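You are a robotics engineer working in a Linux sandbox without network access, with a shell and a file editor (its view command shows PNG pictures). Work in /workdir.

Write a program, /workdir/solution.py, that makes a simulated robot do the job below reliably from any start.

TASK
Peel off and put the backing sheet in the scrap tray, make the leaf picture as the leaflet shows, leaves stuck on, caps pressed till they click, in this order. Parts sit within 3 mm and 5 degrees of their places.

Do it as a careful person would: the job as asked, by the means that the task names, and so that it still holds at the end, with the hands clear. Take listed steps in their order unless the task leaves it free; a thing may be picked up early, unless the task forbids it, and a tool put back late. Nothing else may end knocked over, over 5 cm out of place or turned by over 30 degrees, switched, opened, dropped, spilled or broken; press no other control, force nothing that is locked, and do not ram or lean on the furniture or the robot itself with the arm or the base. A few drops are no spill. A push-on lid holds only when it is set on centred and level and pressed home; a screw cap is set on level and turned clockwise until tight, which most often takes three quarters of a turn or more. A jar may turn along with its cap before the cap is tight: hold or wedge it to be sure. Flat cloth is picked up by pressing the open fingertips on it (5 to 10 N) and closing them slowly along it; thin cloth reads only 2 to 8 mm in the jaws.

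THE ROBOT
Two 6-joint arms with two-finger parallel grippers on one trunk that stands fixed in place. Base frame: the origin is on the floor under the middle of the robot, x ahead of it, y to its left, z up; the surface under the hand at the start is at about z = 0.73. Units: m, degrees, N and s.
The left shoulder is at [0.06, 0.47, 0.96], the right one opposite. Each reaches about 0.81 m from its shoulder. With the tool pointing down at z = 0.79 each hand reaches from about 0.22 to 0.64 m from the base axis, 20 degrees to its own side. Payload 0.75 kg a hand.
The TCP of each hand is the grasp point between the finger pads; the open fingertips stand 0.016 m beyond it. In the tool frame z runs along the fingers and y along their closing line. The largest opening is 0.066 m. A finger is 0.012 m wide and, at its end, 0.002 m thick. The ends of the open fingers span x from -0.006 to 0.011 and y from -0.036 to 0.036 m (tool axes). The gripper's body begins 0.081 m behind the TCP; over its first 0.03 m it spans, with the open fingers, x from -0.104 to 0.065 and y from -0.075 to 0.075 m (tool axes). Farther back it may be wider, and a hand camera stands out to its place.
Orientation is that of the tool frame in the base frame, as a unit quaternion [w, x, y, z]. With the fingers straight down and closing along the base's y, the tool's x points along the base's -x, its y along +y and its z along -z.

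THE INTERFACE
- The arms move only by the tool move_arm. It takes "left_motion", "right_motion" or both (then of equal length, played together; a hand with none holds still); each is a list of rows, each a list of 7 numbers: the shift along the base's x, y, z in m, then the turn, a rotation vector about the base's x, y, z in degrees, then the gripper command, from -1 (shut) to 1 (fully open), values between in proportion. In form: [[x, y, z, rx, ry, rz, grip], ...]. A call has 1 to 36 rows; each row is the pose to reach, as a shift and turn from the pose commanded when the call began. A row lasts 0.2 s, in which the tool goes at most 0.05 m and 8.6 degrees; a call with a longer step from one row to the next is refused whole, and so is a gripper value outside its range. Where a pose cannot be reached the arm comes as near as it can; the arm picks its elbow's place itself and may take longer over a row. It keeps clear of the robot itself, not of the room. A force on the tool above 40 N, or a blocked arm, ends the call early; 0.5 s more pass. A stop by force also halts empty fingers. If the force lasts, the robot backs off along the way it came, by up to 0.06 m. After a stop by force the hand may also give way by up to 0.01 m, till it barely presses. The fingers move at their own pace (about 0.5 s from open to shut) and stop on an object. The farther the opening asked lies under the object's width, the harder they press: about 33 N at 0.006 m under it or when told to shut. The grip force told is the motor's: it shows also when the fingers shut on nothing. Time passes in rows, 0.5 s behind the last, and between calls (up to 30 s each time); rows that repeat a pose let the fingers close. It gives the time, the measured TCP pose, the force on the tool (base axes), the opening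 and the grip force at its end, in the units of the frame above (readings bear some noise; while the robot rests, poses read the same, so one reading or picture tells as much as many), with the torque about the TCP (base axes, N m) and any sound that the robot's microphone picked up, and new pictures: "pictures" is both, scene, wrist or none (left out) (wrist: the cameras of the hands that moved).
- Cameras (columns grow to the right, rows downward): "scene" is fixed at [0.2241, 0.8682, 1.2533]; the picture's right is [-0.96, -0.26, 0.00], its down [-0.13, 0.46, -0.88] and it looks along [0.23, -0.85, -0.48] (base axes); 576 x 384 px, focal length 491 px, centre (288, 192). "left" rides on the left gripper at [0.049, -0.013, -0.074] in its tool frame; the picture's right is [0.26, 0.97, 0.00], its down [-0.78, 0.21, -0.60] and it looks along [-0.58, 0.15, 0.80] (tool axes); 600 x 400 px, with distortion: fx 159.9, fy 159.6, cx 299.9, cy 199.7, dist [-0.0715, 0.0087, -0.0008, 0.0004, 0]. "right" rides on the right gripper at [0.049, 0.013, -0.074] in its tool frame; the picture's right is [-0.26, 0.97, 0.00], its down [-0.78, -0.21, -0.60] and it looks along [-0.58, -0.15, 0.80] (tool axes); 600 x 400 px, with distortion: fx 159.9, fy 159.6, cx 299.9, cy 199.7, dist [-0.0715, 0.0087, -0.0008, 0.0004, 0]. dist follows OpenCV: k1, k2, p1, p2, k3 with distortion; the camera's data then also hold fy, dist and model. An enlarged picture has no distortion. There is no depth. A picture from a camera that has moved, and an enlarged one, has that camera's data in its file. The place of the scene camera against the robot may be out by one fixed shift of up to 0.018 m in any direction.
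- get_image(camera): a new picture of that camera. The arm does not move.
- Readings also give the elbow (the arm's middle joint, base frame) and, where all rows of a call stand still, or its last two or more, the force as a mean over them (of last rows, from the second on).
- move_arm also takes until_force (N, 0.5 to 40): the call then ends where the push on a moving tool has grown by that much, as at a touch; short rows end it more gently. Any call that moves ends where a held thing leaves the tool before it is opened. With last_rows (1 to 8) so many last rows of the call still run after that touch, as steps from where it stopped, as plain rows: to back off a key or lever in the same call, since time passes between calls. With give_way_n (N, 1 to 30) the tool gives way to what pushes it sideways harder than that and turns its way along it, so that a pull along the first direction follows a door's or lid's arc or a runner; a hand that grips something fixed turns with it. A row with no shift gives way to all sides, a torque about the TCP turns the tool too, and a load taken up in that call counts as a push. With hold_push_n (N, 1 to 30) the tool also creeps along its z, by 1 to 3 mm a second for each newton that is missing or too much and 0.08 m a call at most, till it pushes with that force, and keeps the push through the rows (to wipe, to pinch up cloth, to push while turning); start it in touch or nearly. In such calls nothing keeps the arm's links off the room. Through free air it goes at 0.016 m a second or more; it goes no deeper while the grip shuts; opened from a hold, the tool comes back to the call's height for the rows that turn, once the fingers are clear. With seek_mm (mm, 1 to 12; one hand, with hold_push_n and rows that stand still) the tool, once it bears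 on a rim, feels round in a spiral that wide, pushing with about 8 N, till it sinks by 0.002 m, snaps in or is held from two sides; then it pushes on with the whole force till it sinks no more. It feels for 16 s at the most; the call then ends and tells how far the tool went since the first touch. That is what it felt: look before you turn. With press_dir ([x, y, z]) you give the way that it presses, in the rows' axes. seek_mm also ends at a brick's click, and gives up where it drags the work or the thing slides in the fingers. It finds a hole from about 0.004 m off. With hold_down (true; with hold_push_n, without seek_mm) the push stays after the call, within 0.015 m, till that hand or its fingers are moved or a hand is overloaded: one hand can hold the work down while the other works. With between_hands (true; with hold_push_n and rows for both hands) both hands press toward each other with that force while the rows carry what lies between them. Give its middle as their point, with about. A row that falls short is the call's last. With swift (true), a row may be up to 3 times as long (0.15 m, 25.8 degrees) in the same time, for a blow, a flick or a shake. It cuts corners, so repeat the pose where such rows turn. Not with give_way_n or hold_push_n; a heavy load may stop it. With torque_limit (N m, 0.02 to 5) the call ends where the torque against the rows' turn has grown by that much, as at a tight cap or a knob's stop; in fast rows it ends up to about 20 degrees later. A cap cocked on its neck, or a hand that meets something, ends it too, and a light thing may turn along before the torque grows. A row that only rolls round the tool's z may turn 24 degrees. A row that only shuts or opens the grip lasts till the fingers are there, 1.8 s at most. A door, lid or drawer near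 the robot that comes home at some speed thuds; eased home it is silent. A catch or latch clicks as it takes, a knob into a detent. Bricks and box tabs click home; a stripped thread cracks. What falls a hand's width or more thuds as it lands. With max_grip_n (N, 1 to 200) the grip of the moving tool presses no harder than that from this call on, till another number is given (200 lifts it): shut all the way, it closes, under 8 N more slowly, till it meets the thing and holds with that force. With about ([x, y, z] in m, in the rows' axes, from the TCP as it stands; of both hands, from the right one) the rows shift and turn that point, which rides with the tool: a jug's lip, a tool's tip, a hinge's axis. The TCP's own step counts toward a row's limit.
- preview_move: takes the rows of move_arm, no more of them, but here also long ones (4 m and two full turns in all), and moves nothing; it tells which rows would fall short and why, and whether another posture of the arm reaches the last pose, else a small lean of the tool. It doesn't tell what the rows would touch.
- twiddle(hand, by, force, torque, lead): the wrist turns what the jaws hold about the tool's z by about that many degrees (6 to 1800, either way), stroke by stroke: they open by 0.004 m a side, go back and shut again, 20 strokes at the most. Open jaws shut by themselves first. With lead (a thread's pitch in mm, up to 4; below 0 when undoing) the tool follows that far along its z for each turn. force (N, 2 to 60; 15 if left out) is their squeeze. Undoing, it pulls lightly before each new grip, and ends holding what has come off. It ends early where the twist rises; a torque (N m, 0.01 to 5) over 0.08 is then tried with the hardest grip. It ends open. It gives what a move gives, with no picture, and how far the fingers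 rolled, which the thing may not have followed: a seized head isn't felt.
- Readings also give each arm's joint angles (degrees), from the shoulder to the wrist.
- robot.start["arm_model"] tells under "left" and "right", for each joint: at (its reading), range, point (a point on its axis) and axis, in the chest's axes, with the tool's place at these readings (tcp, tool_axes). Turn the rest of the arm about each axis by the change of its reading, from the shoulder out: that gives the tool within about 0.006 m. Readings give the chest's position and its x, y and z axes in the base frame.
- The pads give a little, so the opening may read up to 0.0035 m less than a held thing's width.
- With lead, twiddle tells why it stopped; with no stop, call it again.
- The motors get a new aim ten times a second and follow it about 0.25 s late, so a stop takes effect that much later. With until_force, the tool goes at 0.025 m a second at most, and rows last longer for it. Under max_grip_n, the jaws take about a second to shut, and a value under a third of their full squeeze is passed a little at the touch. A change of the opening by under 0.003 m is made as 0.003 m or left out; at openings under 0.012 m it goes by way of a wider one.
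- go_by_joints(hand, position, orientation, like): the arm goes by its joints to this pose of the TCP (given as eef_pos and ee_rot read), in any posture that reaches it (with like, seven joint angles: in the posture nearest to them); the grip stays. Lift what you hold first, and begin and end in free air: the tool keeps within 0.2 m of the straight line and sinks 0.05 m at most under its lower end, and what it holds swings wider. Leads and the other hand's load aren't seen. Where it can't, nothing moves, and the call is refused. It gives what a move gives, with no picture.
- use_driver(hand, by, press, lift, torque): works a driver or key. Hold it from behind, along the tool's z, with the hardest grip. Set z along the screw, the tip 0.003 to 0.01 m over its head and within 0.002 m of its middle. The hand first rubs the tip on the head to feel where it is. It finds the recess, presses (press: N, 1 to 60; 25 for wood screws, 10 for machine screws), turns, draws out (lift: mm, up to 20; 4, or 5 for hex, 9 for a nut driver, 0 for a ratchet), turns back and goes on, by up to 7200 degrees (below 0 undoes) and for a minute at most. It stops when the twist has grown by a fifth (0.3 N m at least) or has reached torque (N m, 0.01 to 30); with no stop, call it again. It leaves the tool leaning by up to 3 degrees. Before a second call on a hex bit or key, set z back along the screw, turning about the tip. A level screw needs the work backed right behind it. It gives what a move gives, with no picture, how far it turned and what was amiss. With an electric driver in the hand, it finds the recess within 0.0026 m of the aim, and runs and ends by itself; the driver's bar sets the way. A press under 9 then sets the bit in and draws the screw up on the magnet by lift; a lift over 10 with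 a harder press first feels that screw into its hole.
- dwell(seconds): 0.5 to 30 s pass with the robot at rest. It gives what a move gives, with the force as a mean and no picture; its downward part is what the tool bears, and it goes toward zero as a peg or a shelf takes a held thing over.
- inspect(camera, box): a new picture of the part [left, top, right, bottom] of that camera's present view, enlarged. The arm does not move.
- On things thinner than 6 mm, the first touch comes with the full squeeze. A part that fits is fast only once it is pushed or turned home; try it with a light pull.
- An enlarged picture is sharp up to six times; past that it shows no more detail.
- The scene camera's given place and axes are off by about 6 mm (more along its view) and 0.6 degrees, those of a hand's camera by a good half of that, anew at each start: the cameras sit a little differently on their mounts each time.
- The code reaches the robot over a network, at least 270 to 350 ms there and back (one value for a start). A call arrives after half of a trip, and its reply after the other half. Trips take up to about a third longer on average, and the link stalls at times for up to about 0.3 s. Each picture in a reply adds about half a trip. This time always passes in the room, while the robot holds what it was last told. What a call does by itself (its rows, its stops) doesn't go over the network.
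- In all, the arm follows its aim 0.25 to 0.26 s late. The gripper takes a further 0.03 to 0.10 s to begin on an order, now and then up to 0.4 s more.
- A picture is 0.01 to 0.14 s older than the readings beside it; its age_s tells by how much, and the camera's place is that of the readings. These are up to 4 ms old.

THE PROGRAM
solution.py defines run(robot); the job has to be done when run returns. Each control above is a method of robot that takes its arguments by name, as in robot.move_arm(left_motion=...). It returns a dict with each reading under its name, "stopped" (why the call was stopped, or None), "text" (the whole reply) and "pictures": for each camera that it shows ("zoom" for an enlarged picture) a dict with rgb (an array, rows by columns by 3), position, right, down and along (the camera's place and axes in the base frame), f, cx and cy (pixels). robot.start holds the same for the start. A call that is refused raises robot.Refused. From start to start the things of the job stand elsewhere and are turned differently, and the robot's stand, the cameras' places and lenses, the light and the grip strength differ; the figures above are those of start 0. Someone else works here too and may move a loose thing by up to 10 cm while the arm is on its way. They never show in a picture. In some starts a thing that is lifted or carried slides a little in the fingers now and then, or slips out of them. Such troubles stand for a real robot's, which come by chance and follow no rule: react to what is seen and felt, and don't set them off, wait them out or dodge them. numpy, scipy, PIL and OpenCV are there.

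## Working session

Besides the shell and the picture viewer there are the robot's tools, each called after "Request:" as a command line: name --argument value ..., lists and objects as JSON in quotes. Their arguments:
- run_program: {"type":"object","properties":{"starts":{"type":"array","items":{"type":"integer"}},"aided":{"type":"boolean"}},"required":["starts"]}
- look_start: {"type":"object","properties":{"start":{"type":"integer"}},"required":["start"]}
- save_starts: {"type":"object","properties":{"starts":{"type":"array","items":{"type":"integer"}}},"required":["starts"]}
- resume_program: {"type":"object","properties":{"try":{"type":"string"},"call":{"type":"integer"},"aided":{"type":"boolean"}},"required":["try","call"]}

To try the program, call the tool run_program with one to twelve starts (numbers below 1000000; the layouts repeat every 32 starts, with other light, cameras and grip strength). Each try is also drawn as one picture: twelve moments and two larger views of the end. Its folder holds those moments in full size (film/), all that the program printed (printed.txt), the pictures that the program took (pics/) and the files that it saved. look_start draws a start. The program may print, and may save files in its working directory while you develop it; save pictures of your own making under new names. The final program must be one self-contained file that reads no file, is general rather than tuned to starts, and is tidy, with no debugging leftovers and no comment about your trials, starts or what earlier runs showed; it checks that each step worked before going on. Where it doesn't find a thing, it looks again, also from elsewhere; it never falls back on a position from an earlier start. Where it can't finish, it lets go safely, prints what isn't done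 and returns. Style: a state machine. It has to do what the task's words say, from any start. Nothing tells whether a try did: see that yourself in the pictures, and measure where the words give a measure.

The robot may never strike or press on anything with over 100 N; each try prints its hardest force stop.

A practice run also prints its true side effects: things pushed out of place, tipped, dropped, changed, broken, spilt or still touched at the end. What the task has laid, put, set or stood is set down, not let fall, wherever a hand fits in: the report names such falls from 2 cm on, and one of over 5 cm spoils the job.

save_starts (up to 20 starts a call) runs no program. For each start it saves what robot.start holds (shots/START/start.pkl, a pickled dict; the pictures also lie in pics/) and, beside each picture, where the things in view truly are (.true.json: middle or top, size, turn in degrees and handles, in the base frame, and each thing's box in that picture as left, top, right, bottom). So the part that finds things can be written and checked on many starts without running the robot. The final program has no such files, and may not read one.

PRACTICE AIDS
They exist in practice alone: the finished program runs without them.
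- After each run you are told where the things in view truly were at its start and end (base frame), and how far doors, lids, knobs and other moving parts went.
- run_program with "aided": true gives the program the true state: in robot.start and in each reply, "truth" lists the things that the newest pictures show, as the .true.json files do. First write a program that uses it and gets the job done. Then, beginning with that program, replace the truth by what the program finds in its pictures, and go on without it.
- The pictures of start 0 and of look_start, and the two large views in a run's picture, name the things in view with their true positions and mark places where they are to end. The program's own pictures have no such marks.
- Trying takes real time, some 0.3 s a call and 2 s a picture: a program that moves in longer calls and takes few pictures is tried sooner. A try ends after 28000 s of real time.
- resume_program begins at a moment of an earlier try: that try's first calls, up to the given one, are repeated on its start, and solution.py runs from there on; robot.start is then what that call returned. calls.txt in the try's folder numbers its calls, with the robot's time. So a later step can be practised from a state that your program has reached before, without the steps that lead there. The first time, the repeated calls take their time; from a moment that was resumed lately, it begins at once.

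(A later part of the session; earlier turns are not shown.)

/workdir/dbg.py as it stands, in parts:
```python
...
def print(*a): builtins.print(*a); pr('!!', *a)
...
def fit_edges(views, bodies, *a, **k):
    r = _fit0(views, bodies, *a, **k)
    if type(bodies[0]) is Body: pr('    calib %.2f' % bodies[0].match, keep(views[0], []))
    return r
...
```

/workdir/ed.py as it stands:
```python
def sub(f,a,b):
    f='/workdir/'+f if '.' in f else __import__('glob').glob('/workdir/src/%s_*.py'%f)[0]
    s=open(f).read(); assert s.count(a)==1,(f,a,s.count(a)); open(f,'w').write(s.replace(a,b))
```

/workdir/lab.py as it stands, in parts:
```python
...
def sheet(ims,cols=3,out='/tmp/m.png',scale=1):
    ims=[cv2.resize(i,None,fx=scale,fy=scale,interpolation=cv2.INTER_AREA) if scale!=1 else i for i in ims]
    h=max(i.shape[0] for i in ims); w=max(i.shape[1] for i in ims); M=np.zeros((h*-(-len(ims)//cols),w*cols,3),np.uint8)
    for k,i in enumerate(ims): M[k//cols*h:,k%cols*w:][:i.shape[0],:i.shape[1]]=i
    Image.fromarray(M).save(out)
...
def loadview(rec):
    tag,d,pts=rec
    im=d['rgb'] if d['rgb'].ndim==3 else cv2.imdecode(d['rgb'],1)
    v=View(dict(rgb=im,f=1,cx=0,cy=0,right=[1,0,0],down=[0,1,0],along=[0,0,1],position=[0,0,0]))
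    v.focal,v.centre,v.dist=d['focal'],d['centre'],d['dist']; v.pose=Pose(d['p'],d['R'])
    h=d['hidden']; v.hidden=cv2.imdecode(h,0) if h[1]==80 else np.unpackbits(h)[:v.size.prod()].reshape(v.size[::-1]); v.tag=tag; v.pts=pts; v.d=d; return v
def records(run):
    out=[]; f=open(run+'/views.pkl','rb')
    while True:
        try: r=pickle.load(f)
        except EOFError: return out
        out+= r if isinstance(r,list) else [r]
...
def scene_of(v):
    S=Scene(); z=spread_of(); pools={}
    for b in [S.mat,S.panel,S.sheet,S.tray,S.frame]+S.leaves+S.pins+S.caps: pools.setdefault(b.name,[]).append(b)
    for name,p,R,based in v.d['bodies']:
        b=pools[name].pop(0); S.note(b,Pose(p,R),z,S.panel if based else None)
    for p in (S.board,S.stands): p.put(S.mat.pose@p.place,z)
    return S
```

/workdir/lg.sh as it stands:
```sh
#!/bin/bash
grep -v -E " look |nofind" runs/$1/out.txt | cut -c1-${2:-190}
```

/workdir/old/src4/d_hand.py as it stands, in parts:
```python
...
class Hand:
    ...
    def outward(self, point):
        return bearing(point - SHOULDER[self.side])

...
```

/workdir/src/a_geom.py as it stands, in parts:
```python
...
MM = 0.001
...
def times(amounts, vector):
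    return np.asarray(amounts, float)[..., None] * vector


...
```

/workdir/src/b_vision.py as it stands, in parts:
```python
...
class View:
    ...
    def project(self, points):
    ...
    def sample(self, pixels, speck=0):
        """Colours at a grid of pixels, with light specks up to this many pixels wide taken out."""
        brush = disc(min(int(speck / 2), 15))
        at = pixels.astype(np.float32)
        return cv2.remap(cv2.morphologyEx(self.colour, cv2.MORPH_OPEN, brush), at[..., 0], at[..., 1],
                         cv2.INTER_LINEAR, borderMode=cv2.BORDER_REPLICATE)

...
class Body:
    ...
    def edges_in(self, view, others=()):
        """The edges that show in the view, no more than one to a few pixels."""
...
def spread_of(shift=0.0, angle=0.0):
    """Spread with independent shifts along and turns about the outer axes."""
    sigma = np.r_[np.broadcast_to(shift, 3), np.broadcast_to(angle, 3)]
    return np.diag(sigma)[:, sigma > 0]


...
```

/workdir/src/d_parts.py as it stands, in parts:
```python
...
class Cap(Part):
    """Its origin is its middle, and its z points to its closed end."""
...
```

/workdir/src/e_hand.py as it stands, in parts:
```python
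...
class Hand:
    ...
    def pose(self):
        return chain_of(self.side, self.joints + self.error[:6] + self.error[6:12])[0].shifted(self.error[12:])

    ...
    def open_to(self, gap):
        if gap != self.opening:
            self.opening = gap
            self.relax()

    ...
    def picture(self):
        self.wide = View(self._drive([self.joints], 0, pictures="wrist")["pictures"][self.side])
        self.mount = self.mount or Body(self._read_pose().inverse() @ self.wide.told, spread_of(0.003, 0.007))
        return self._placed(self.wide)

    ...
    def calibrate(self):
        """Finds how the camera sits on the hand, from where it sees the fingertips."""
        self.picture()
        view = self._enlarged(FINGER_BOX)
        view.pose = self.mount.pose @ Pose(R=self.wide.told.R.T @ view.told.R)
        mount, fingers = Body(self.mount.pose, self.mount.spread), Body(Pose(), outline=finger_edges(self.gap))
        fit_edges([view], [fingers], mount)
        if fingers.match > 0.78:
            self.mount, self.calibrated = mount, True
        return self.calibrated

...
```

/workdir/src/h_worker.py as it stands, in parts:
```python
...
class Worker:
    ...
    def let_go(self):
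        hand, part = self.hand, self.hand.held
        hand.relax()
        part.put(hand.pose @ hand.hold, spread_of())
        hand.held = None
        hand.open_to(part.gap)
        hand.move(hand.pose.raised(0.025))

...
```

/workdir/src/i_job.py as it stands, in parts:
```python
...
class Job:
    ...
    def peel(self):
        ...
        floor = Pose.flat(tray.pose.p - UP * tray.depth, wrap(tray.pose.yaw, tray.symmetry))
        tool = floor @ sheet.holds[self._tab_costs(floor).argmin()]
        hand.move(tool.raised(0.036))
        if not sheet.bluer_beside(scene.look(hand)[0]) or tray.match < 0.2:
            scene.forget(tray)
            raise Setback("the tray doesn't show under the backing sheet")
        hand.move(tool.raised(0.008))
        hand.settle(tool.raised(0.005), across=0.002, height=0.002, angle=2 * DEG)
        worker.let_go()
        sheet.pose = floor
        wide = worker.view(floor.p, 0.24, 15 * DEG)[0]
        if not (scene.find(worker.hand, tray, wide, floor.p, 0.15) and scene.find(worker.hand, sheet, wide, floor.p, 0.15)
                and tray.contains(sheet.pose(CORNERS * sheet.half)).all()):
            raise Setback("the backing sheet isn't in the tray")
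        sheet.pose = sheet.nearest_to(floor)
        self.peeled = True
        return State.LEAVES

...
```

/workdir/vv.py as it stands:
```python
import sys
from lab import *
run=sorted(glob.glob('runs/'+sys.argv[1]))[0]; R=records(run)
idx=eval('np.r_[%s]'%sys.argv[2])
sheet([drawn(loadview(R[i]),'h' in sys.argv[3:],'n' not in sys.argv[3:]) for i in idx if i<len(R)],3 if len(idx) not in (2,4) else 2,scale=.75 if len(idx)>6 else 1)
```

View /tmp/m.png

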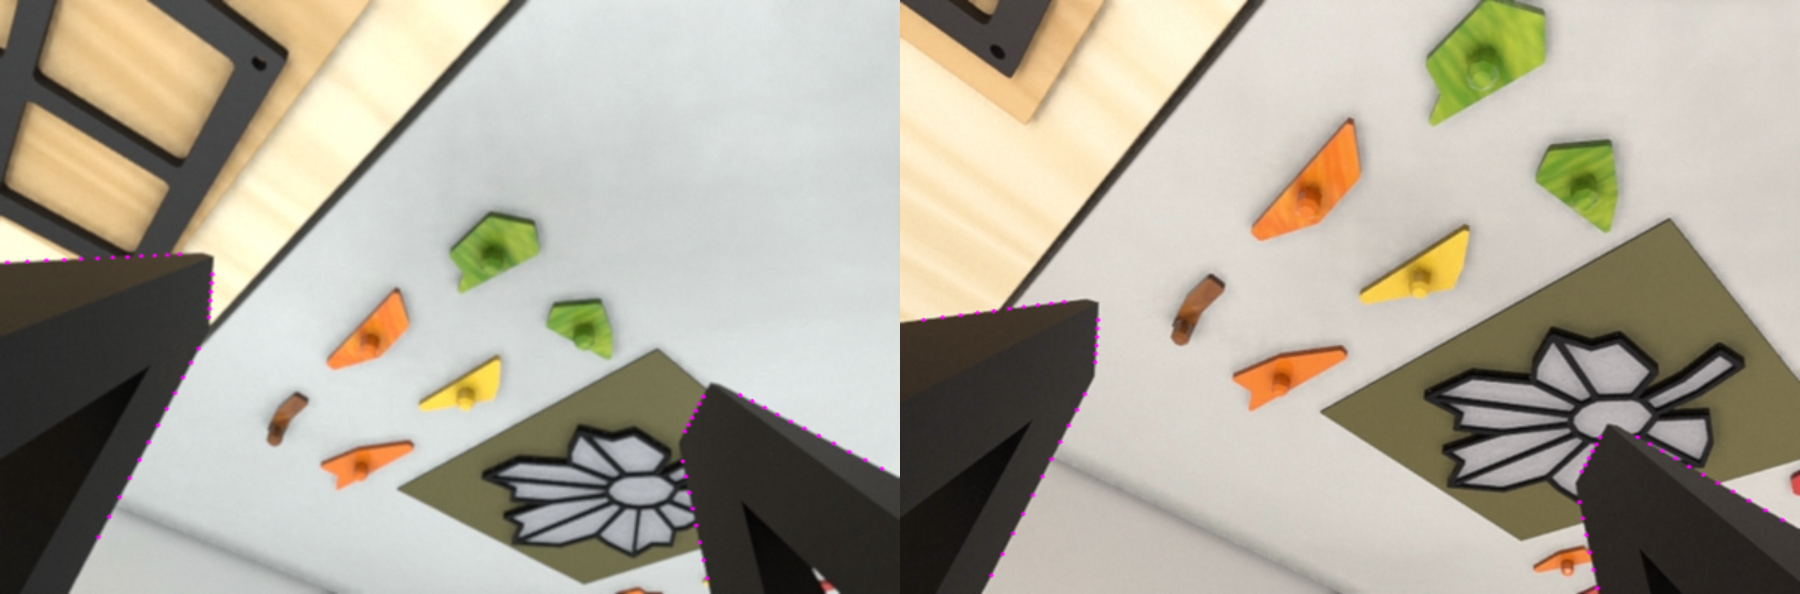

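```bash
cd /workdir && python - <<'E'
from ed import sub
sub('e','self.wide.told, spread_of(0.003, 0.007))','self.wide.told, spread_of(0.006, 0.007))')
sub('e','''        fit_edges([view], [fingers], mount)
        if fingers.match > 0.78:''','''        fit_edges([view], [fingers], mount, tries=80)
        if fingers.match > 0.8:''')
sub('dbg.py',"if type(bodies[0]) is Body:","if bodies and type(bodies[0]) is Body:")
sub('i','''        worker.let_go()
        sheet.pose = floor
''','''        for gap in (0.004, 0.008, 0.012):
            hand.open_to(gap)
        worker.let_go()
        sheet.pose = floor
''')
E
./lg.sh 040_start28 170 | grep -B22 -A3 "Setback" | cut -c1-165; echo ======; grep -B12 -A12 "fingers missed" runs/040_start4/out.txt | cut -c1-200
```

```text
PRESS_CAP c338 t476.5 
  REACH_FOR c338 t476.5 cap right cost 0.17 tilt -30>42 head -10>-40 to [-138.  -99.    8.] y172 l108
    find cap 0.35/36 [-255.  -85.   -4.] y-177 l180 0.3s
    picked gap 0.014 [-0.3 -0.   0.4 -0.   0.5  0.1]
    find cap 0.73/53 [-137. -100.    6.] y-38 l90 1.0s
PRESS_CAP c376 t530.2 
  REACH_FOR c376 t530.2 cap right cost 0.09 tilt -30>42 head -41>-40 to [-138.  -99.    7.] y-37 l18
    find cap 0.83/50 [-138.  -97.    6.] y-38 l90 0.3s
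      SLOW settle
        start [-0.1 -0.7 -3.7 -0.2  0.3 -0.2] joints [36.9 40.8 96.5 38.2 57.1 53.7]
        nudge miss [-0.6 -1.1 -3.6 -0.2  0.2 -0. ] want [ 0. 12.  0.  0. -4.  0.] got [-0.  1. -1.  0.  0.  2.] sag [ -1.  10. -15.   2.   6.  -5.] F [-4.0, -4.7, 12
        nudge miss [-0.8 -1.1 -4.1 -0.2 -0.   0.2] want [-2. 12.  0.  3.  0. -2.] got [-1.  0. -1.  1.  2.  1.] sag [ -1.  11. -15.   2.   6.  -6.] F [-8.8, -6.9, 15
        nudge miss [-1.  -1.2 -4.  -0.4  0.   0.2] want [ 0. 12.  0.  0. -3. -3.] got [-0.  0.  0.  1. -0. -2.] sag [ -1.  13. -15.   1.   5.  -6.] F [-6.4, -6.3, 18
        nudge miss [-1.  -1.3 -4.  -0.3  0.   0.3] want [-1. 12.  0.  0. -0. -2.] got [ 0. -0.  0.  0. -0.  1.] sag [ -1.  15. -15.   1.   5.  -7.] F [-1.8, -3.7, 18
        nudge miss [-1.  -1.2 -4.  -0.5 -0.   0.2] want [-1. 13.  0.  0. -0. -3.] got [-1.  0.  0.  2.  1. -3.] sag [ -1.  17. -15.   1.   5.  -7.] F [-4.9, -6.0, 20
        nudge miss [-1.1 -1.2 -4.  -0.7 -0.2  0.2] want [-1. 12.  0.  0.  0. -2.] got [-1.  1. -1.  3.  2. -2.] sag [ -1.  18. -15.  -0.   4.  -6.] F [-7.4, -7.0, 22
        nudge miss [-1.1 -1.2 -4.  -0.7 -0.3  0.2] want [ 0. 13.  0.  0.  0. -2.] got [-0.  1. -1.  1.  1. -0.] sag [ -1.  20. -14.  -0.   4.  -7.] F [-7.8, -8.5, 24
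        nudge miss [-1.1 -1.4 -4.  -0.8 -0.7  0.1] want [ 0. 12.  0. -2.  0. -1.] got [-1.  2. -3.  0.  5. -0.] sag [ -1.  21. -13.  -1.   2.  -7.] F [-9.8, -9.5, 25
        nudge miss [-1.2 -1.4 -4.  -0.8 -0.7  0.1] want [ 2. 11.  0. -6. -4.  1.] got [-0.  0. -0. -0.  0.  0.] sag [  0.  22. -13.  -3.   1.  -7.] F [-8.1, -9.2, 28
        nudge miss [-1.2 -1.4 -4.  -0.8 -0.7  0. ] want [ 2. 11.  0. -6. -4.  1.] got [-0.  0. -0. -0.  0. -1.] sag [  1.  23. -13.  -5.   0.  -6.] F [-7.9, -9.0, 29
        nudge miss [-1.4 -1.4 -3.9 -0.7 -0.6  0.1] want [ 2. 11.  0. -6. -4.  2.] got [ 0. -1.  1. -1. -2.  1.] sag [  1.  25. -13.  -6.  -0.  -6.] F [-8.0, -9.6, 31
        nudge miss [-1.4 -1.4 -3.9 -0.7 -0.6  0.1] want [ 0. 12.  0. -3.  0.  0.] got [0. 0. 0. 0. 0. 0.] sag [  1.  27. -13.  -7.  -0.  -6.] F [-6.1, -8.2, 32.8]
!! Setback: the right hand doesn't get where it should
  BACK_OFF c395 t558.8 
PRESS_CAP c396 t561.0 
  REACH_FOR c396 t561.0 cap right cost 0.09 tilt -30>42 head -41>-40 to [-138.  -99.    7.] y-37 l18
    find cap 0.72/50 [-137.  -98.    6.] y-38 l90 0.3s
      SLOW settle
        start [ 1.7 -0.1 -3.5  0.2 -0.3 -0.2] joints [37.  40.8 96.4 37.9 57.7 54.2]
        nudge miss [ 0.5 -0.4 -3.5 -0.4 -0.  -0.4] want [ 0. 11.  0.  0. -9. -1.] got [-2.  0.  1.  4. -2. -9.] sag [ -1.   7. -15.   4.   4.  -5.] F [-5.7, -5.8, 13
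        nudge miss [ 0.3 -0.6 -3.4 -0.3  0.  -0.4] want [ 0. 11.  0.  0. -6.  2.] got [ 1.  0. -1. -2.  0.  2.] sag [ -1.   8. -15.   4.   3.  -5.] F [-1.8, -4.5, 15
        nudge miss [ 0.1 -0.7 -3.4 -0.3  0.  -0.4] want [ 0. 11.  0.  0. -5.  2.] got [-0.  0. -1. -0.  0.  0.] sag [ -1.  10. -14.   4.   1.  -5.] F [-4.6, -6.9, 17
        nudge miss [-0.1 -0.9 -3.4 -0.3  0.2 -0.2] want [ 0. 11.  0.  0. -5.  2.] got [ 0. -1.  1.  1. -2.  0.] sag [ -1.  11. -15.   4.   1.  -4.] F [-5.9, -6.8, 19
        nudge miss [-0.5 -1.8 -3.6 -0.5 -0.2  0.7] want [-3. 12.  0.  5. -0. -2.] got [-1.  1.  0.  6. -0.  3.] sag [ -2.  13. -15.   3.   1.  -6.] F [-3.4, -4.1, 19
        nudge miss [-0.7 -2.  -3.5 -0.8 -0.4  0.8] want [-2. 12.  0.  0.  0. -5.] got [-1.  1.  0.  4.  1. -4.] sag [ -2.  14. -15.   2.   1.  -7.] F [-3.7, -4.6, 20
        nudge miss [-0.7 -2.1 -3.5 -0.1  0.3  0.5] want [  6.   0.   0. -17.  -7.   5.] got [  4.  -2.   0. -10.  -4.   8.] sag [ -1.  15. -15.  -1.  -0.  -8.] F [-6
        nudge miss [-0.7 -2.1 -3.4 -0.1  0.4  0.3] want [ 0. 11.  0. -5.  0. -2.] got [ 0. -0. -0. -1. -0. -1.] sag [ -2.  17. -15.  -2.   0.  -8.] F [-10.8, -10.1, 
        nudge miss [-0.8 -2.1 -3.4 -0.1  0.4  0.3] want [ 0. 11.  0. -5.  0.  0.] got [-0.  0. -0. -0.  0.  0.] sag [ -2.  18. -15.  -3.   0.  -8.] F [-6.2, -6.3, 25
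        nudge miss [-0.8 -2.1 -3.4 -0.1  0.4  0.3] want [ 0. 11.  0. -5.  0.  0.] got [0. 0. 0. 0. 0. 0.] sag [ -2.  19. -15.  -5.   0.  -8.] F [-4.8, -6.1, 24.5]
        nudge miss [-0.8 -2.1 -3.4 -0.1  0.4  0.3] want [ 0. 11.  0. -5.  0.  0.] got [0. 0. 0. 0. 0. 0.] sag [ -2.  20. -15.  -6.   0.  -8.] F [-5.2, -7.4, 26.6]
        nudge miss [-0.9 -2.1 -3.4 -0.1  0.4  0.3] want [ 0. 11.  0. -5.  0.  0.] got [-0.  0. -0. -0.  0.  0.] sag [ -2.  22. -15.  -7.   0.  -8.] F [-1.1, -3.9, 29
!! Setback: the right hand doesn't get where it should
  BACK_OFF c419 t589.2 
PRESS_CAP c420 t591.5 
  REACH_FOR c420 t591.5 cap right cost 0.09 tilt -30>42 head -41>-40 to [-138.  -99.    7.] y-37 l18
======
      look 36 l [ 0.4 -0.1  0.1  0.  -0.1  0.1] mat0.96/43 pan0.92/85 fra0.68/147 red0.73/86 H[-0.4  0.4 -0.5 -0.1  0.1  0.2]
      look 38 l [ 0.3  0.6  0.5  0.2 -0.1 -0. ] mat0.98/52 pan0.94/75 fra0.71/190 red0.62/183 
    placed red leaf 0.07 [0.2 0.1 0. ]
     press 12 [ 0.6 -0.1  1.3 -0.  -0.   0.1] [5.8, -4.4, 19.4]
      look 40 l [-0.3  0.3  0.1  0.1 -0.   0. ] mat0.97/56 pan0.91/82 fra0.72/191 red0.64/189 
    placed red leaf 0.08 [0.1 0.2 0. ]
LAY_LEAF c130 t201.3 
  REACH_FOR c130 t201.3 green leaf left cost 0.27 tilt 18>18 head 10>-30 to [  8. -13.  12.] y-25 l0
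      look 42 l [ 1.2 -0.4  0.1  0.  -0.4  0.4] pan0.82/119 fra0.72/197 gre0.73/187 
    find green leaf 0.75/101 [-170.  135.   13.] y15 l0 0.2s
      look 44 l [-0.5 -0.8 -0.7 -0.2 -0.  -0.1] pan0.82/71 fra0.73/211 gre0.73/189 
      look 46 l [ 0.  -0.4  0.3 -0.  -0.  -0. ] pan0.84/49 fra0.69/193 gre0.71/187 
!! Setback: the fingers missed the green leaf
  BACK_OFF c141 t219.5 
LAY_LEAF c143 t222.9 
      look 48 l [ 0.   0.5 -0.4 -0.1  0.1 -0. ] mat0.92/41 pan0.89/135 fra0.79/444 pur0.63/67 cap0.11/47 red0.71/28 
    find green leaf 0.66/91 [-132.  153.    5.] y128 l0 1.0s
  REACH_FOR c146 t227.1 green leaf left cost 0.41 tilt 24>24 head 71>-82 to [  7. -14.  12.] y-25 l0
      look 50 l [ 1.4 -0.6  0.1  0.3 -0.4 -0. ] pan0.76/76 pin0.38/19 fra0.78/153 gre0.68/179 
    find green leaf 0.69/97 [-132.  153.    5.] y128 l0 0.2s
      look 52 l [-0.1  0.3  0.1  0.1  0.1 -0.1] pan0.80/63 pin0.46/21 fra0.76/160 gre0.68/170 
      look 54 l [ 0.4  0.8 -0.2  0.1  0.2  0.2] pan0.79/44 pin0.58/21 fra0.72/132 gre0.64/170 
    picked gap 0.052 [ 0.5 -1.1  0.1  0.5 -0.5 -0. ]
      look 56 l [ 1.7  0.7  1.8  0.  -0.   0.2] mat0.96/84 pan0.80/75 pur0.41/43 scr0.68/61 red0.70/41 gre0.71/83 H[-0.6  1.1 -0.6 -1.1  0.3  1.1]
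      look 58 l [-0.2  0.   0.4 -0.1  0.2 -0.2] mat0.96/71 pan0.71/71 scr0.83/56 red0.65/41 gre0.69/83 H[-0.8  1.1 -1.  -1.3  0.2  1.2]
```

```bash
cd /workdir && sed -n '/PRESS_CAP c376/,/PRESS_CAP c4[5-9]/p' runs/040_start28/out.txt | grep -v nudge | cut -c1-200
```

```text
PRESS_CAP c376 t530.2 
  REACH_FOR c376 t530.2 cap right cost 0.09 tilt -30>42 head -41>-40 to [-138.  -99.    7.] y-37 l18
      look 114 r [ 1.1 -3.5  0.8 -0.2  0.1  0.1] scr0.11/26 bac0.66/34 red0.03/35 ora0.08/57 pur0.06/68 fra0.58/69 cap0.14/73 
    find cap 0.83/50 [-138.  -97.    6.] y-38 l90 0.3s
      look 116 r [-0.4  0.5 -0.5  0.   0.1  0.2] bac0.73/28 pur0.09/64 fra0.66/40 cap0.55/78 
      SLOW settle
        start [-0.1 -0.7 -3.7 -0.2  0.3 -0.2] joints [36.9 40.8 96.5 38.2 57.1 53.7]
!! Setback: the right hand doesn't get where it should
  BACK_OFF c395 t558.8 
PRESS_CAP c396 t561.0 
  REACH_FOR c396 t561.0 cap right cost 0.09 tilt -30>42 head -41>-40 to [-138.  -99.    7.] y-37 l18
      look 118 r [-0.1 -0.9  0.2 -0.1 -0.   0. ] pin0.00/19 scr0.26/28 bac0.70/33 ora0.09/56 pur0.09/60 fra0.58/60 cap0.47/72 
    find cap 0.72/50 [-137.  -98.    6.] y-38 l90 0.3s
      look 120 r [ 0.   0.  -1.1 -0.   0.   0.1] bac0.75/29 pur0.10/63 fra0.64/40 cap0.45/78 
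      SLOW settle
        start [ 1.7 -0.1 -3.5  0.2 -0.3 -0.2] joints [37.  40.8 96.4 37.9 57.7 54.2]
!! Setback: the right hand doesn't get where it should
  BACK_OFF c419 t589.2 
PRESS_CAP c420 t591.5 
  REACH_FOR c420 t591.5 cap right cost 0.09 tilt -30>42 head -41>-40 to [-138.  -99.    7.] y-37 l18
      look 122 r [-0.9 -0.5 -4.5 -0.6  0.3 -0.5] pin0.00/19 scr0.24/28 bac0.41/33 red0.00/29 ora0.14/66 pur0.08/55 fra0.89/54 cap0.66/73 
    find cap 0.76/50 [-137.  -98.    6.] y-39 l90 0.3s
      look 124 r [ 0.7 -0.4 -1.7  0.2 -0.1  0. ] bac0.50/29 pur0.69/72 fra0.79/40 cap0.57/79 
      look 126 r [-0.4 -0.2 -1.  -0.   0.1 -0.1] bac0.50/27 pur0.65/75 cap0.58/84 
    picked gap 0.014 [ 0.5 -0.  -0.8  0.2 -0.1  0.1]
      look 128 r [ 0.1  1.1  1.1  0.3 -0.5 -0.3] pur0.07/54 fra0.52/32 cap0.84/20 H[-0.1  0.  -0.3 -0.  -2.5 -0. ]
      look 130 r [-0.1  1.1 -0.6  0.5 -0.  -0. ] pur0.09/57 fra0.50/30 cap0.67/19 H[-0.   0.  -0.3 -0.  -1.9 -0. ]
      SLOW settle
        start [-0.   0.  -2.4 -0.5 -0.  -0.3] joints [ 68.2  43.4  95.1 -41.7  64.  135.2]
      look 132 r [-0.7 -0.7  0.5 -0.3  0.4  0.3] mat0.86/43 gre0.01/29 pur0.21/68 fra0.22/39 
    find cap 0.73/53 [-139. -100.    5.] y3 l0 0.9s
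PRESS_CAP c461 t641.3 
```

```bash
cd /workdir && python vv.py '040_start28' 113,115,116,121,125,126; sed -n '/PRESS_CAP c338/,/PRESS_CAP c376/p' runs/040_start28/out.txt | cut -c1-200
```

```text
PRESS_CAP c338 t476.5 
  REACH_FOR c338 t476.5 cap right cost 0.17 tilt -30>42 head -10>-40 to [-138.  -99.    8.] y172 l108
      look 102 r [-0.4 -0.   0.2  0.1 -0.1  0.1] cap0.20/55 
    find cap 0.35/36 [-255.  -85.   -4.] y-177 l180 0.3s
      look 104 r [ 0.2  0.4  0.   0.1 -0.1 -0. ] cap0.22/74 
      look 106 r [-0.1  0.1  0.1 -0.1  0.  -0.1] scr0.00/36 cap0.22/75 
    picked gap 0.014 [-0.3 -0.   0.4 -0.   0.5  0.1]
      look 108 r [-2.7  3.7  2.2  0.6 -0.3  0.1] gre0.04/26 pur0.20/52 fra0.48/26 cap0.93/19 H[ 0.1 -0.  -1.7 -0.   2.2 -0. ]
      look 110 r [-0.   0.2  0.1  0.1  0.3 -0. ] pur0.06/51 cap0.94/19 H[ 0.2 -0.  -1.7 -0.   2.2 -0. ]
      look 112 r [-2.9 -0.5  1.9  0.3  0.4 -0.2] mat0.88/63 gre0.09/35 pur0.09/61 fra0.49/27 
    find cap 0.73/53 [-137. -100.    6.] y-38 l90 1.0s
PRESS_CAP c376 t530.2 
```

View /tmp/m.png

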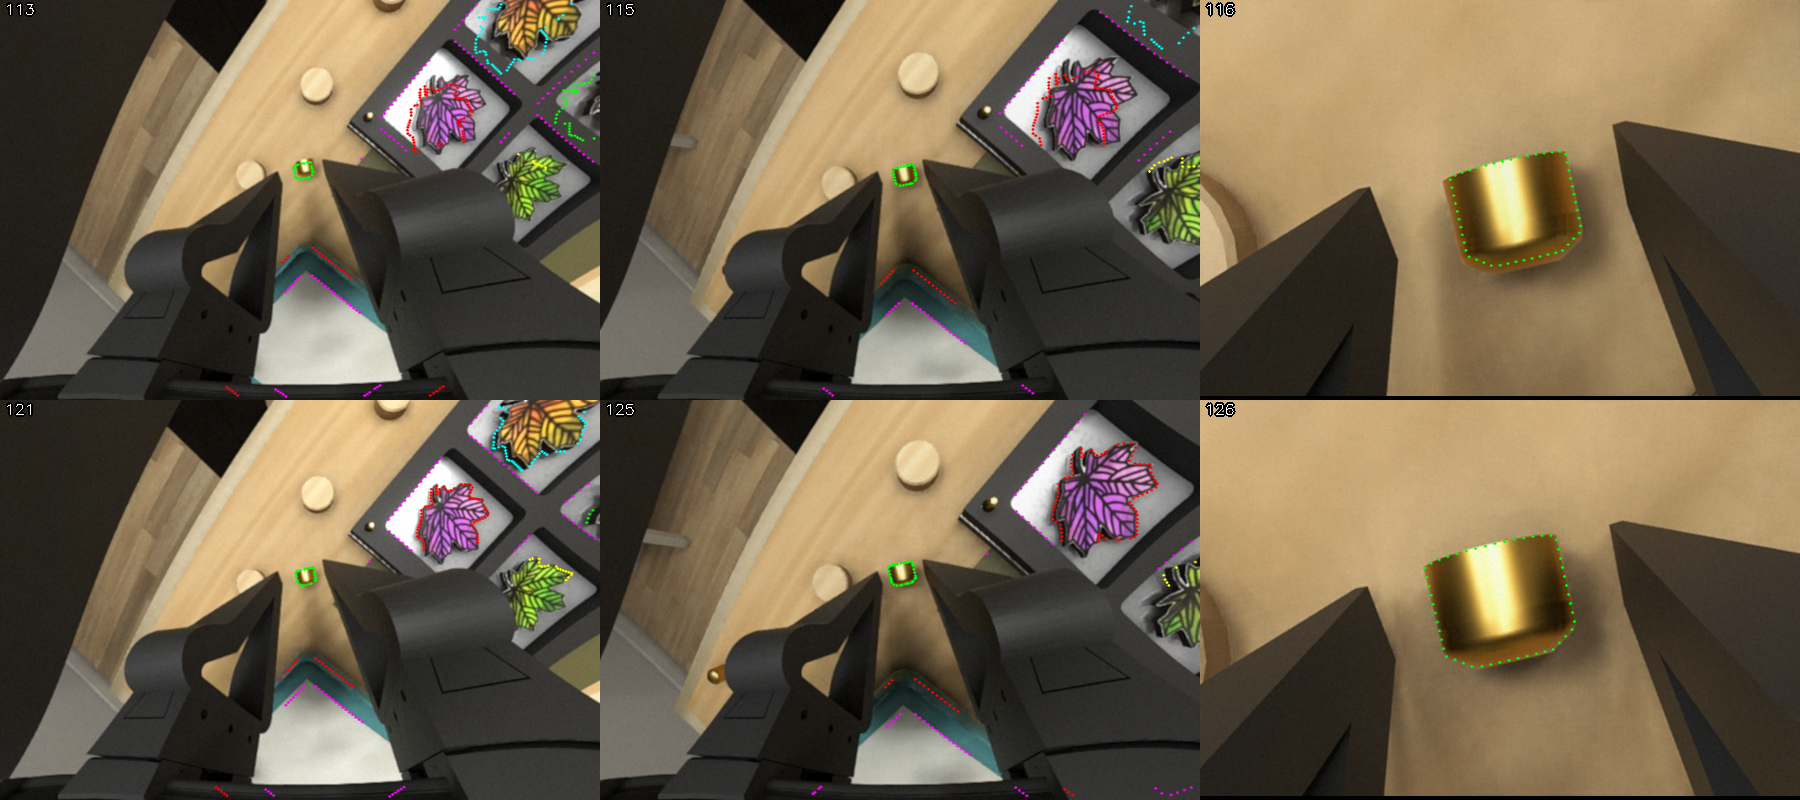

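```bash
cd /workdir && python vv.py '040_start28' 101,102,106,107,108,111
```

```text
(no output)
```

View /tmp/m.png

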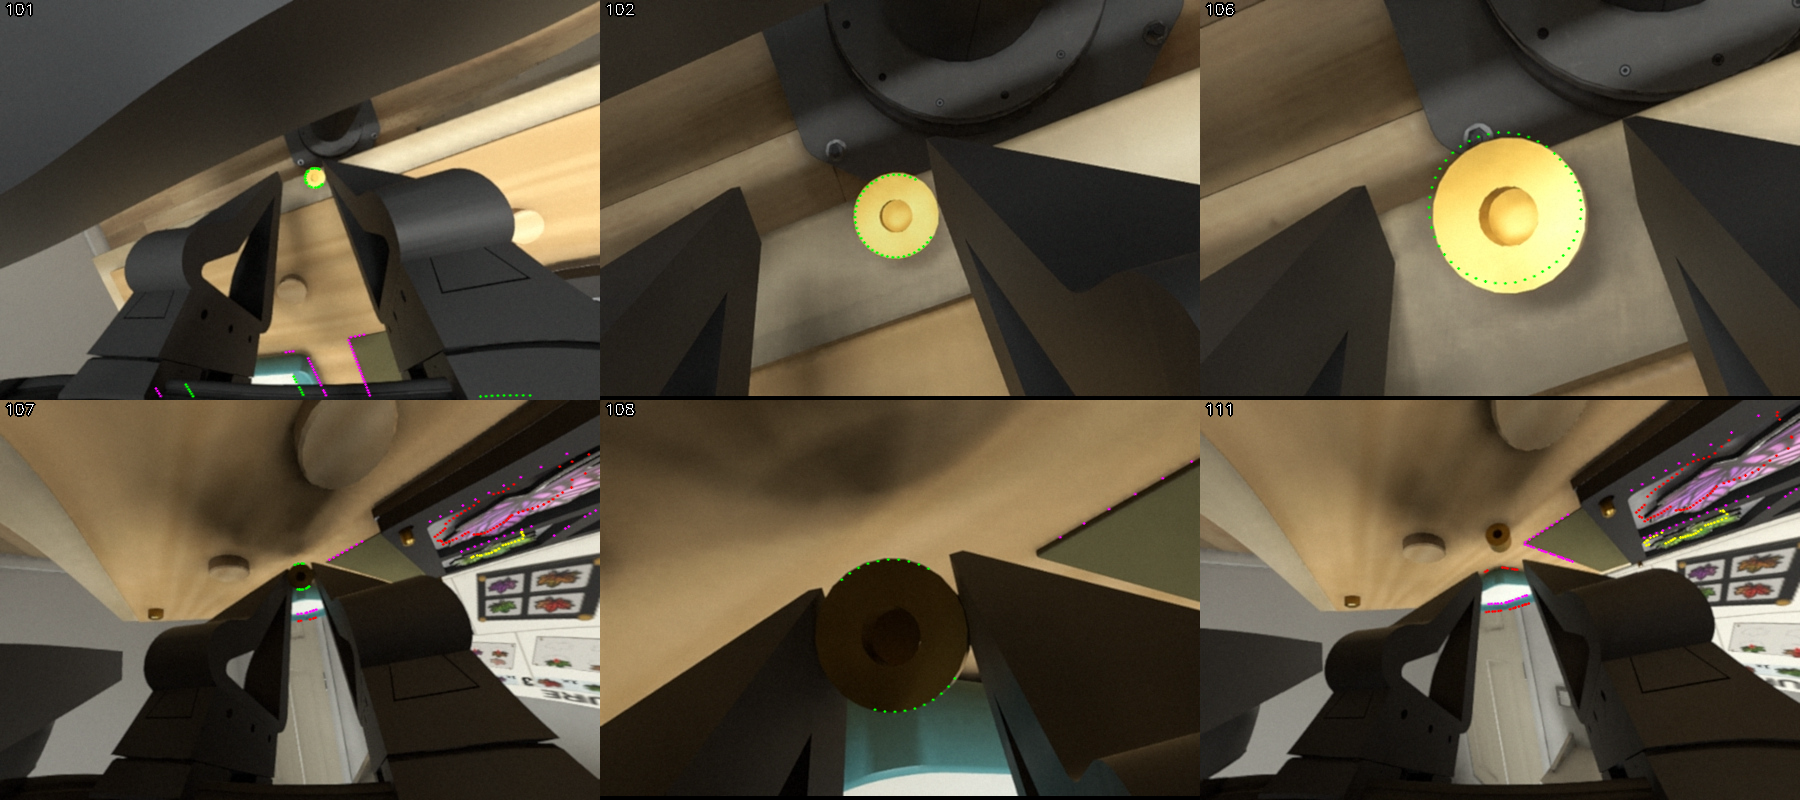

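```bash
cd /workdir && python - <<'E'
from lab import *
R=records('runs/040_start28')
for i in (102,106):
    v=loadview(R[i]); S=scene_of(v); cap=[c for c in S.caps if c in S.known and c.pose.lean>2][0]
    c=v.project(cap.pose.p); print(c)
    e=cap.edges_in(v); 
    for k in range(0,len(e),6):
        a=v.sample(v.project(e.points[k:k+1,None]+times(np.array([-0.0018,0.0018]),e.outward[k])))
        print(a[0].round().tolist())
E
```

```text
[296.8 215.5]
[[225.0, 192.0, 95.0, 66.0], [33.0, 30.0, 25.0, 119.0]]
[[228.0, 204.0, 110.0, 74.0], [37.0, 33.0, 27.0, 117.0]]
[[231.0, 214.0, 123.0, 81.0], [122.0, 109.0, 86.0, 108.0]]
[[229.0, 218.0, 130.0, 87.0], [141.0, 130.0, 108.0, 116.0]]
[[230.0, 214.0, 123.0, 82.0], [123.0, 111.0, 89.0, 110.0]]
[[227.0, 196.0, 99.0, 67.0], [62.0, 47.0, 28.0, 75.0]]
[308.72 209.11]
[[255.0, 254.0, 193.0, 114.0], [102.0, 92.0, 74.0, 112.0]]
[[253.0, 255.0, 173.0, 104.0], [105.0, 94.0, 73.0, 107.0]]
[[254.0, 254.0, 154.0, 92.0], [140.0, 129.0, 107.0, 116.0]]
[[255.0, 250.0, 148.0, 88.0], [145.0, 136.0, 110.0, 115.0]]
[[253.0, 213.0, 104.0, 64.0], [91.0, 74.0, 53.0, 91.0]]
[[229.0, 186.0, 85.0, 58.0], [83.0, 82.0, 78.0, 142.0]]
[[252.0, 211.0, 102.0, 63.0], [54.0, 53.0, 49.0, 138.0]]
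[[254.0, 253.0, 162.0, 97.0], [119.0, 108.0, 86.0, 110.0]]
```

```bash
cd /workdir && cat c8.py; python c8.py 040_start28 040_start6 040_start4 > /tmp/a.txt 2>&1; python - <<'E'
from ed import sub
sub('d','''    contrast = np.array([[0.0, 0.0, 0.0, 1.0]])
    profile = MM * np.array([(7.37''','''    contrast = np.array([[0.0, 0.0, 0.0, 1.0], [0.0, -0.3, 0.0, 0.0]])
    profile = MM * np.array([(7.37''')
sub('d','contrast = Cap.contrast','contrast = Cap.contrast[:1]')
E
python c8.py 040_start28 040_start6 040_start4 > /tmp/b.txt 2>&1; paste -d'\n' /tmp/a.txt /tmp/b.txt | cut -c1-170
```

```text
import sys,re
from lab import *
import multiprocessing as mp
def work(run):
    R=records(run); out=[]
    L=open(run+'/out.txt').read().split('\n')
    idx=[]
    for a,b in zip(L,L[1:]):
        m=re.match(r'\s+look (\d+)',a)
        if m and ('find cap' in b or 'picked gap 0.01' in b and 'cap' in a): idx.append(int(m.group(1)))
    if len(idx)>30: idx=idx[:30]
    for i in idx:
        v=loadview(R[i]); S=scene_of(v); nxt=scene_of(loadview(R[min(i+1,len(R)-1)]))
        c=[c for c in S.caps+nxt.caps if c.local is not None and c.base is None and (c in S.known or c in nxt.known)]
        if not c: continue
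        cap=min(c,key=lambda c: length(v.project(c.pose.p)-v.size/2)); p=cap.pose
        px=0.0075*v.focal[0]/length(p.p-v.pose.p)
        if px<25 or not v.shows(v.project(p.p)): continue
        for o in S.caps:
            if o in S.known and length(o.pose.p-p.p)<.003: S.forget(o)
        cap=Cap(); res=[]
        for axes,h,sp,odd in cap.stances(p):
            for pt in S._rests(v.pose.p,p.p,h):
                s=S._fit_stance(cap,v,Pose(pt,axes),sp,odd); res.append((s,cap.match,cap.evidence(v),cap.pose.R[:,2],cap.pose.lean/DEG))
        res.sort(key=lambda r:-r[0]); b=res[0]; o=[r for r in res if r[3]@b[3]<.9][0]
        out.append('%s %3d px%3d was l%3.0f -> l%3.0f b%4.0f s%.2f m%.2f e%5.2f | l%3.0f s%.2f m%.2f e%5.2f %s'%(run[5:],i,px,p.lean/DEG,b[4],bearing(b[3])/DEG,*b[:3],o[4],*o[:3],'' if b[3]@p.R[:,2]>.9 else 'CHANGED'))
    return out
with mp.Pool(2) as P:
    for o in P.map(work,['runs/'+r for r in sys.argv[1:]]): print('\n'.join(o))
040_start28 102 px 39 was l180 -> l180 b   0 s0.58 m0.39 e 0.24 | l  0 s0.34 m0.34 e 0.00 
040_start28 102 px 39 was l180 -> l180 b   0 s0.81 m0.71 e 0.25 | l  0 s0.66 m0.68 e 0.00 
040_start28 106 px 70 was l180 -> l  0 b   0 s0.62 m0.62 e 0.00 | l180 s0.62 m0.63 e 0.24 CHANGED
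040_start28 106 px 70 was l180 -> l180 b   0 s0.71 m0.63 e 0.24 | l  0 s0.64 m0.64 e 0.00 
040_start28 112 px 35 was l 90 -> l 90 b -41 s0.93 m0.77 e 0.19 | l 90 s0.68 m0.76 e 0.00 
040_start28 112 px 35 was l 90 -> l 90 b -41 s0.93 m0.77 e 0.19 | l 90 s0.68 m0.76 e 0.00 
040_start28 114 px 36 was l 90 -> l 90 b -41 s0.74 m0.82 e 0.00 | l 90 s0.27 m0.35 e 0.00 
040_start28 114 px 36 was l 90 -> l 90 b -41 s0.75 m0.83 e 0.00 | l 90 s0.27 m0.35 e 0.00 
040_start28 118 px 37 was l 90 -> l 90 b -41 s0.64 m0.72 e 0.00 | l 90 s0.31 m0.39 e 0.00 
040_start28 118 px 37 was l 90 -> l 90 b -41 s0.65 m0.73 e 0.00 | l 90 s0.34 m0.42 e 0.00 
040_start28 122 px 38 was l 90 -> l 90 b -41 s0.67 m0.75 e 0.00 | l 90 s0.34 m0.42 e 0.00 
040_start28 122 px 38 was l 90 -> l 90 b -41 s0.69 m0.77 e 0.00 | l 90 s0.37 m0.45 e 0.00 
040_start28 126 px 67 was l 90 -> l 90 b -41 s0.70 m0.78 e 0.00 | l 90 s0.37 m0.45 e 0.00 
040_start28 126 px 67 was l 90 -> l 90 b -41 s0.72 m0.80 e 0.00 | l 90 s0.39 m0.47 e 0.00 
040_start28 132 px 31 was l  0 -> l  0 b   0 s0.77 m0.77 e 0.00 | l180 s0.46 m0.75 e-0.26 
040_start28 132 px 31 was l  0 -> l  0 b   0 s0.77 m0.77 e 0.00 | l180 s0.46 m0.75 e-0.26 
040_start28 134 px 40 was l  0 -> l  0 b   0 s0.84 m0.84 e 0.00 | l180 s0.49 m0.84 e-0.31 
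040_start28 134 px 40 was l  0 -> l  0 b   0 s0.84 m0.84 e 0.00 | l180 s0.49 m0.84 e-0.31 
040_start28 138 px 68 was l  0 -> l  0 b   0 s0.75 m0.75 e 0.00 | l180 s0.47 m0.75 e-0.24 
040_start28 138 px 68 was l  0 -> l  0 b   0 s0.75 m0.75 e 0.00 | l180 s0.48 m0.76 e-0.24 
040_start28 156 px 47 was l  0 -> l  0 b   0 s0.76 m0.76 e 0.00 | l180 s0.42 m0.74 e-0.30 
040_start28 156 px 47 was l  0 -> l  0 b   0 s0.76 m0.76 e 0.00 | l180 s0.42 m0.74 e-0.30 
040_start28 160 px 69 was l  0 -> l  0 b   0 s0.78 m0.78 e 0.00 | l180 s0.44 m0.78 e-0.31 
040_start28 160 px 69 was l  0 -> l  0 b   0 s0.78 m0.78 e 0.00 | l180 s0.44 m0.78 e-0.31 
040_start28 170 px 44 was l  0 -> l  0 b   0 s0.85 m0.85 e 0.00 | l180 s0.52 m0.85 e-0.30 
040_start28 170 px 44 was l  0 -> l  0 b   0 s0.85 m0.85 e 0.00 | l180 s0.52 m0.85 e-0.30 
040_start28 174 px 70 was l  0 -> l  0 b   0 s0.74 m0.74 e 0.00 | l 90 s0.45 m0.53 e 0.00 
040_start28 174 px 70 was l  0 -> l  0 b   0 s0.74 m0.74 e 0.00 | l 90 s0.43 m0.51 e 0.00 
040_start28 186 px 39 was l  0 -> l  0 b   0 s0.67 m0.67 e 0.00 | l 30 s0.41 m0.54 e 0.00 
040_start28 186 px 39 was l  0 -> l  0 b   0 s0.67 m0.67 e 0.00 | l 30 s0.42 m0.55 e 0.00 
040_start28 190 px 67 was l  0 -> l  0 b   0 s0.70 m0.70 e 0.00 | l 28 s0.38 m0.51 e 0.00 
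040_start28 190 px 67 was l  0 -> l  0 b   0 s0.70 m0.70 e 0.00 | l 28 s0.38 m0.51 e 0.00 
040_start6 112 px 42 was l 90 -> l 90 b 180 s0.64 m0.72 e 0.00 | l 90 s0.50 m0.58 e 0.00 
040_start6 112 px 42 was l 90 -> l 90 b 180 s0.64 m0.72 e 0.00 | l 90 s0.50 m0.58 e 0.00 
040_start6 116 px 73 was l 90 -> l 90 b-180 s0.68 m0.76 e 0.00 | l 90 s0.31 m0.39 e 0.00 
040_start6 116 px 73 was l 90 -> l 90 b-180 s0.68 m0.76 e 0.00 | l 90 s0.31 m0.39 e 0.00 
040_start6 122 px 26 was l 90 -> l 90 b-139 s0.54 m0.62 e 0.00 | l 90 s0.40 m0.48 e 0.00 
040_start6 122 px 26 was l 90 -> l 90 b-138 s0.52 m0.60 e 0.00 | l 90 s0.38 m0.46 e 0.00 
040_start6 124 px 46 was l 90 -> l 90 b-138 s0.69 m0.77 e 0.00 | l 34 s0.40 m0.53 e 0.00 
040_start6 124 px 46 was l 90 -> l 90 b-138 s0.69 m0.77 e 0.00 | l 34 s0.41 m0.54 e 0.00 
040_start6 128 px 73 was l 90 -> l 90 b-139 s0.58 m0.66 e 0.00 | l 90 s0.33 m0.41 e 0.00 
040_start6 128 px 73 was l 90 -> l 90 b-138 s0.59 m0.67 e 0.00 | l  0 s0.37 m0.37 e 0.00 
040_start6 134 px 26 was l  0 -> l  0 b   0 s0.70 m0.70 e 0.00 | l180 s0.36 m0.70 e-0.32 
040_start6 134 px 26 was l  0 -> l  0 b   0 s0.70 m0.70 e 0.00 | l180 s0.36 m0.70 e-0.32 
040_start6 136 px 39 was l  0 -> l  0 b   0 s0.84 m0.84 e 0.00 | l180 s0.59 m0.85 e-0.22 
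040_start6 136 px 39 was l  0 -> l  0 b   0 s0.84 m0.84 e 0.00 | l180 s0.59 m0.85 e-0.22 
040_start6 140 px 73 was l  0 -> l  0 b   0 s0.78 m0.78 e 0.00 | l180 s0.51 m0.80 e-0.26 
040_start6 140 px 73 was l  0 -> l  0 b   0 s0.78 m0.78 e 0.00 | l180 s0.51 m0.80 e-0.26 
040_start6 150 px 40 was l  0 -> l  0 b   0 s0.00 m0.00 e 0.00 | l 90 s-0.08 m0.00 e 0.00 
040_start6 150 px 40 was l  0 -> l  0 b   0 s0.00 m0.00 e 0.00 | l 90 s-0.08 m0.00 e 0.00 
040_start6 152 px 43 was l  0 -> l  0 b   0 s0.81 m0.81 e 0.00 | l180 s0.48 m0.82 e-0.30 
040_start6 152 px 43 was l  0 -> l  0 b   0 s0.81 m0.81 e 0.00 | l180 s0.48 m0.82 e-0.30 
040_start6 156 px 68 was l  0 -> l  0 b   0 s0.72 m0.72 e 0.00 | l180 s0.37 m0.71 e-0.31 
040_start6 156 px 68 was l  0 -> l  0 b   0 s0.74 m0.74 e 0.00 | l180 s0.39 m0.73 e-0.31 
040_start6 168 px 54 was l  0 -> l  0 b   0 s0.84 m0.84 e 0.00 | l180 s0.49 m0.83 e-0.32 
040_start6 168 px 54 was l  0 -> l  0 b   0 s0.84 m0.84 e 0.00 | l180 s0.49 m0.83 e-0.32 
040_start6 172 px 73 was l  0 -> l  0 b   0 s0.71 m0.71 e 0.00 | l 90 s0.40 m0.48 e 0.00 
040_start6 172 px 73 was l  0 -> l  0 b   0 s0.71 m0.71 e 0.00 | l 90 s0.40 m0.48 e 0.00 
040_start6 200 px 43 was l  0 -> l  0 b   0 s0.83 m0.83 e 0.00 | l 90 s0.50 m0.58 e 0.00 
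040_start6 200 px 43 was l  0 -> l  0 b   0 s0.83 m0.83 e 0.00 | l 90 s0.50 m0.58 e 0.00 
040_start6 204 px 69 was l  0 -> l  0 b   0 s0.65 m0.65 e 0.00 | l180 s0.38 m0.67 e-0.26 
040_start6 204 px 69 was l  0 -> l  0 b   0 s0.65 m0.65 e 0.00 | l180 s0.38 m0.67 e-0.26 
040_start4 112 px 48 was l 90 -> l 90 b-172 s0.55 m0.63 e 0.00 | l 42 s0.44 m0.57 e 0.00 
040_start4 112 px 48 was l 90 -> l 90 b-172 s0.55 m0.63 e 0.00 | l 42 s0.47 m0.60 e 0.00 
040_start4 116 px 73 was l 90 -> l 90 b-172 s0.54 m0.62 e 0.00 | l 39 s0.47 m0.60 e 0.00 
040_start4 116 px 73 was l 90 -> l 90 b-172 s0.54 m0.62 e 0.00 | l 39 s0.47 m0.60 e 0.00 
040_start4 122 px 29 was l 90 -> l 90 b 115 s0.62 m0.70 e 0.00 | l 90 s0.39 m0.47 e 0.00 
040_start4 122 px 29 was l 90 -> l 90 b 114 s0.65 m0.73 e 0.00 | l 90 s0.36 m0.44 e 0.00 
040_start4 124 px 53 was l 90 -> l 90 b 116 s0.73 m0.81 e 0.00 | l  0 s0.45 m0.45 e 0.00 
040_start4 124 px 53 was l 90 -> l 90 b 116 s0.73 m0.81 e 0.00 | l  0 s0.45 m0.45 e 0.00 
040_start4 128 px 72 was l 90 -> l 90 b 116 s0.60 m0.68 e 0.00 | l  0 s0.32 m0.32 e 0.00 
040_start4 128 px 72 was l 90 -> l 90 b 116 s0.60 m0.68 e 0.00 | l 38 s0.37 m0.50 e 0.00 
```

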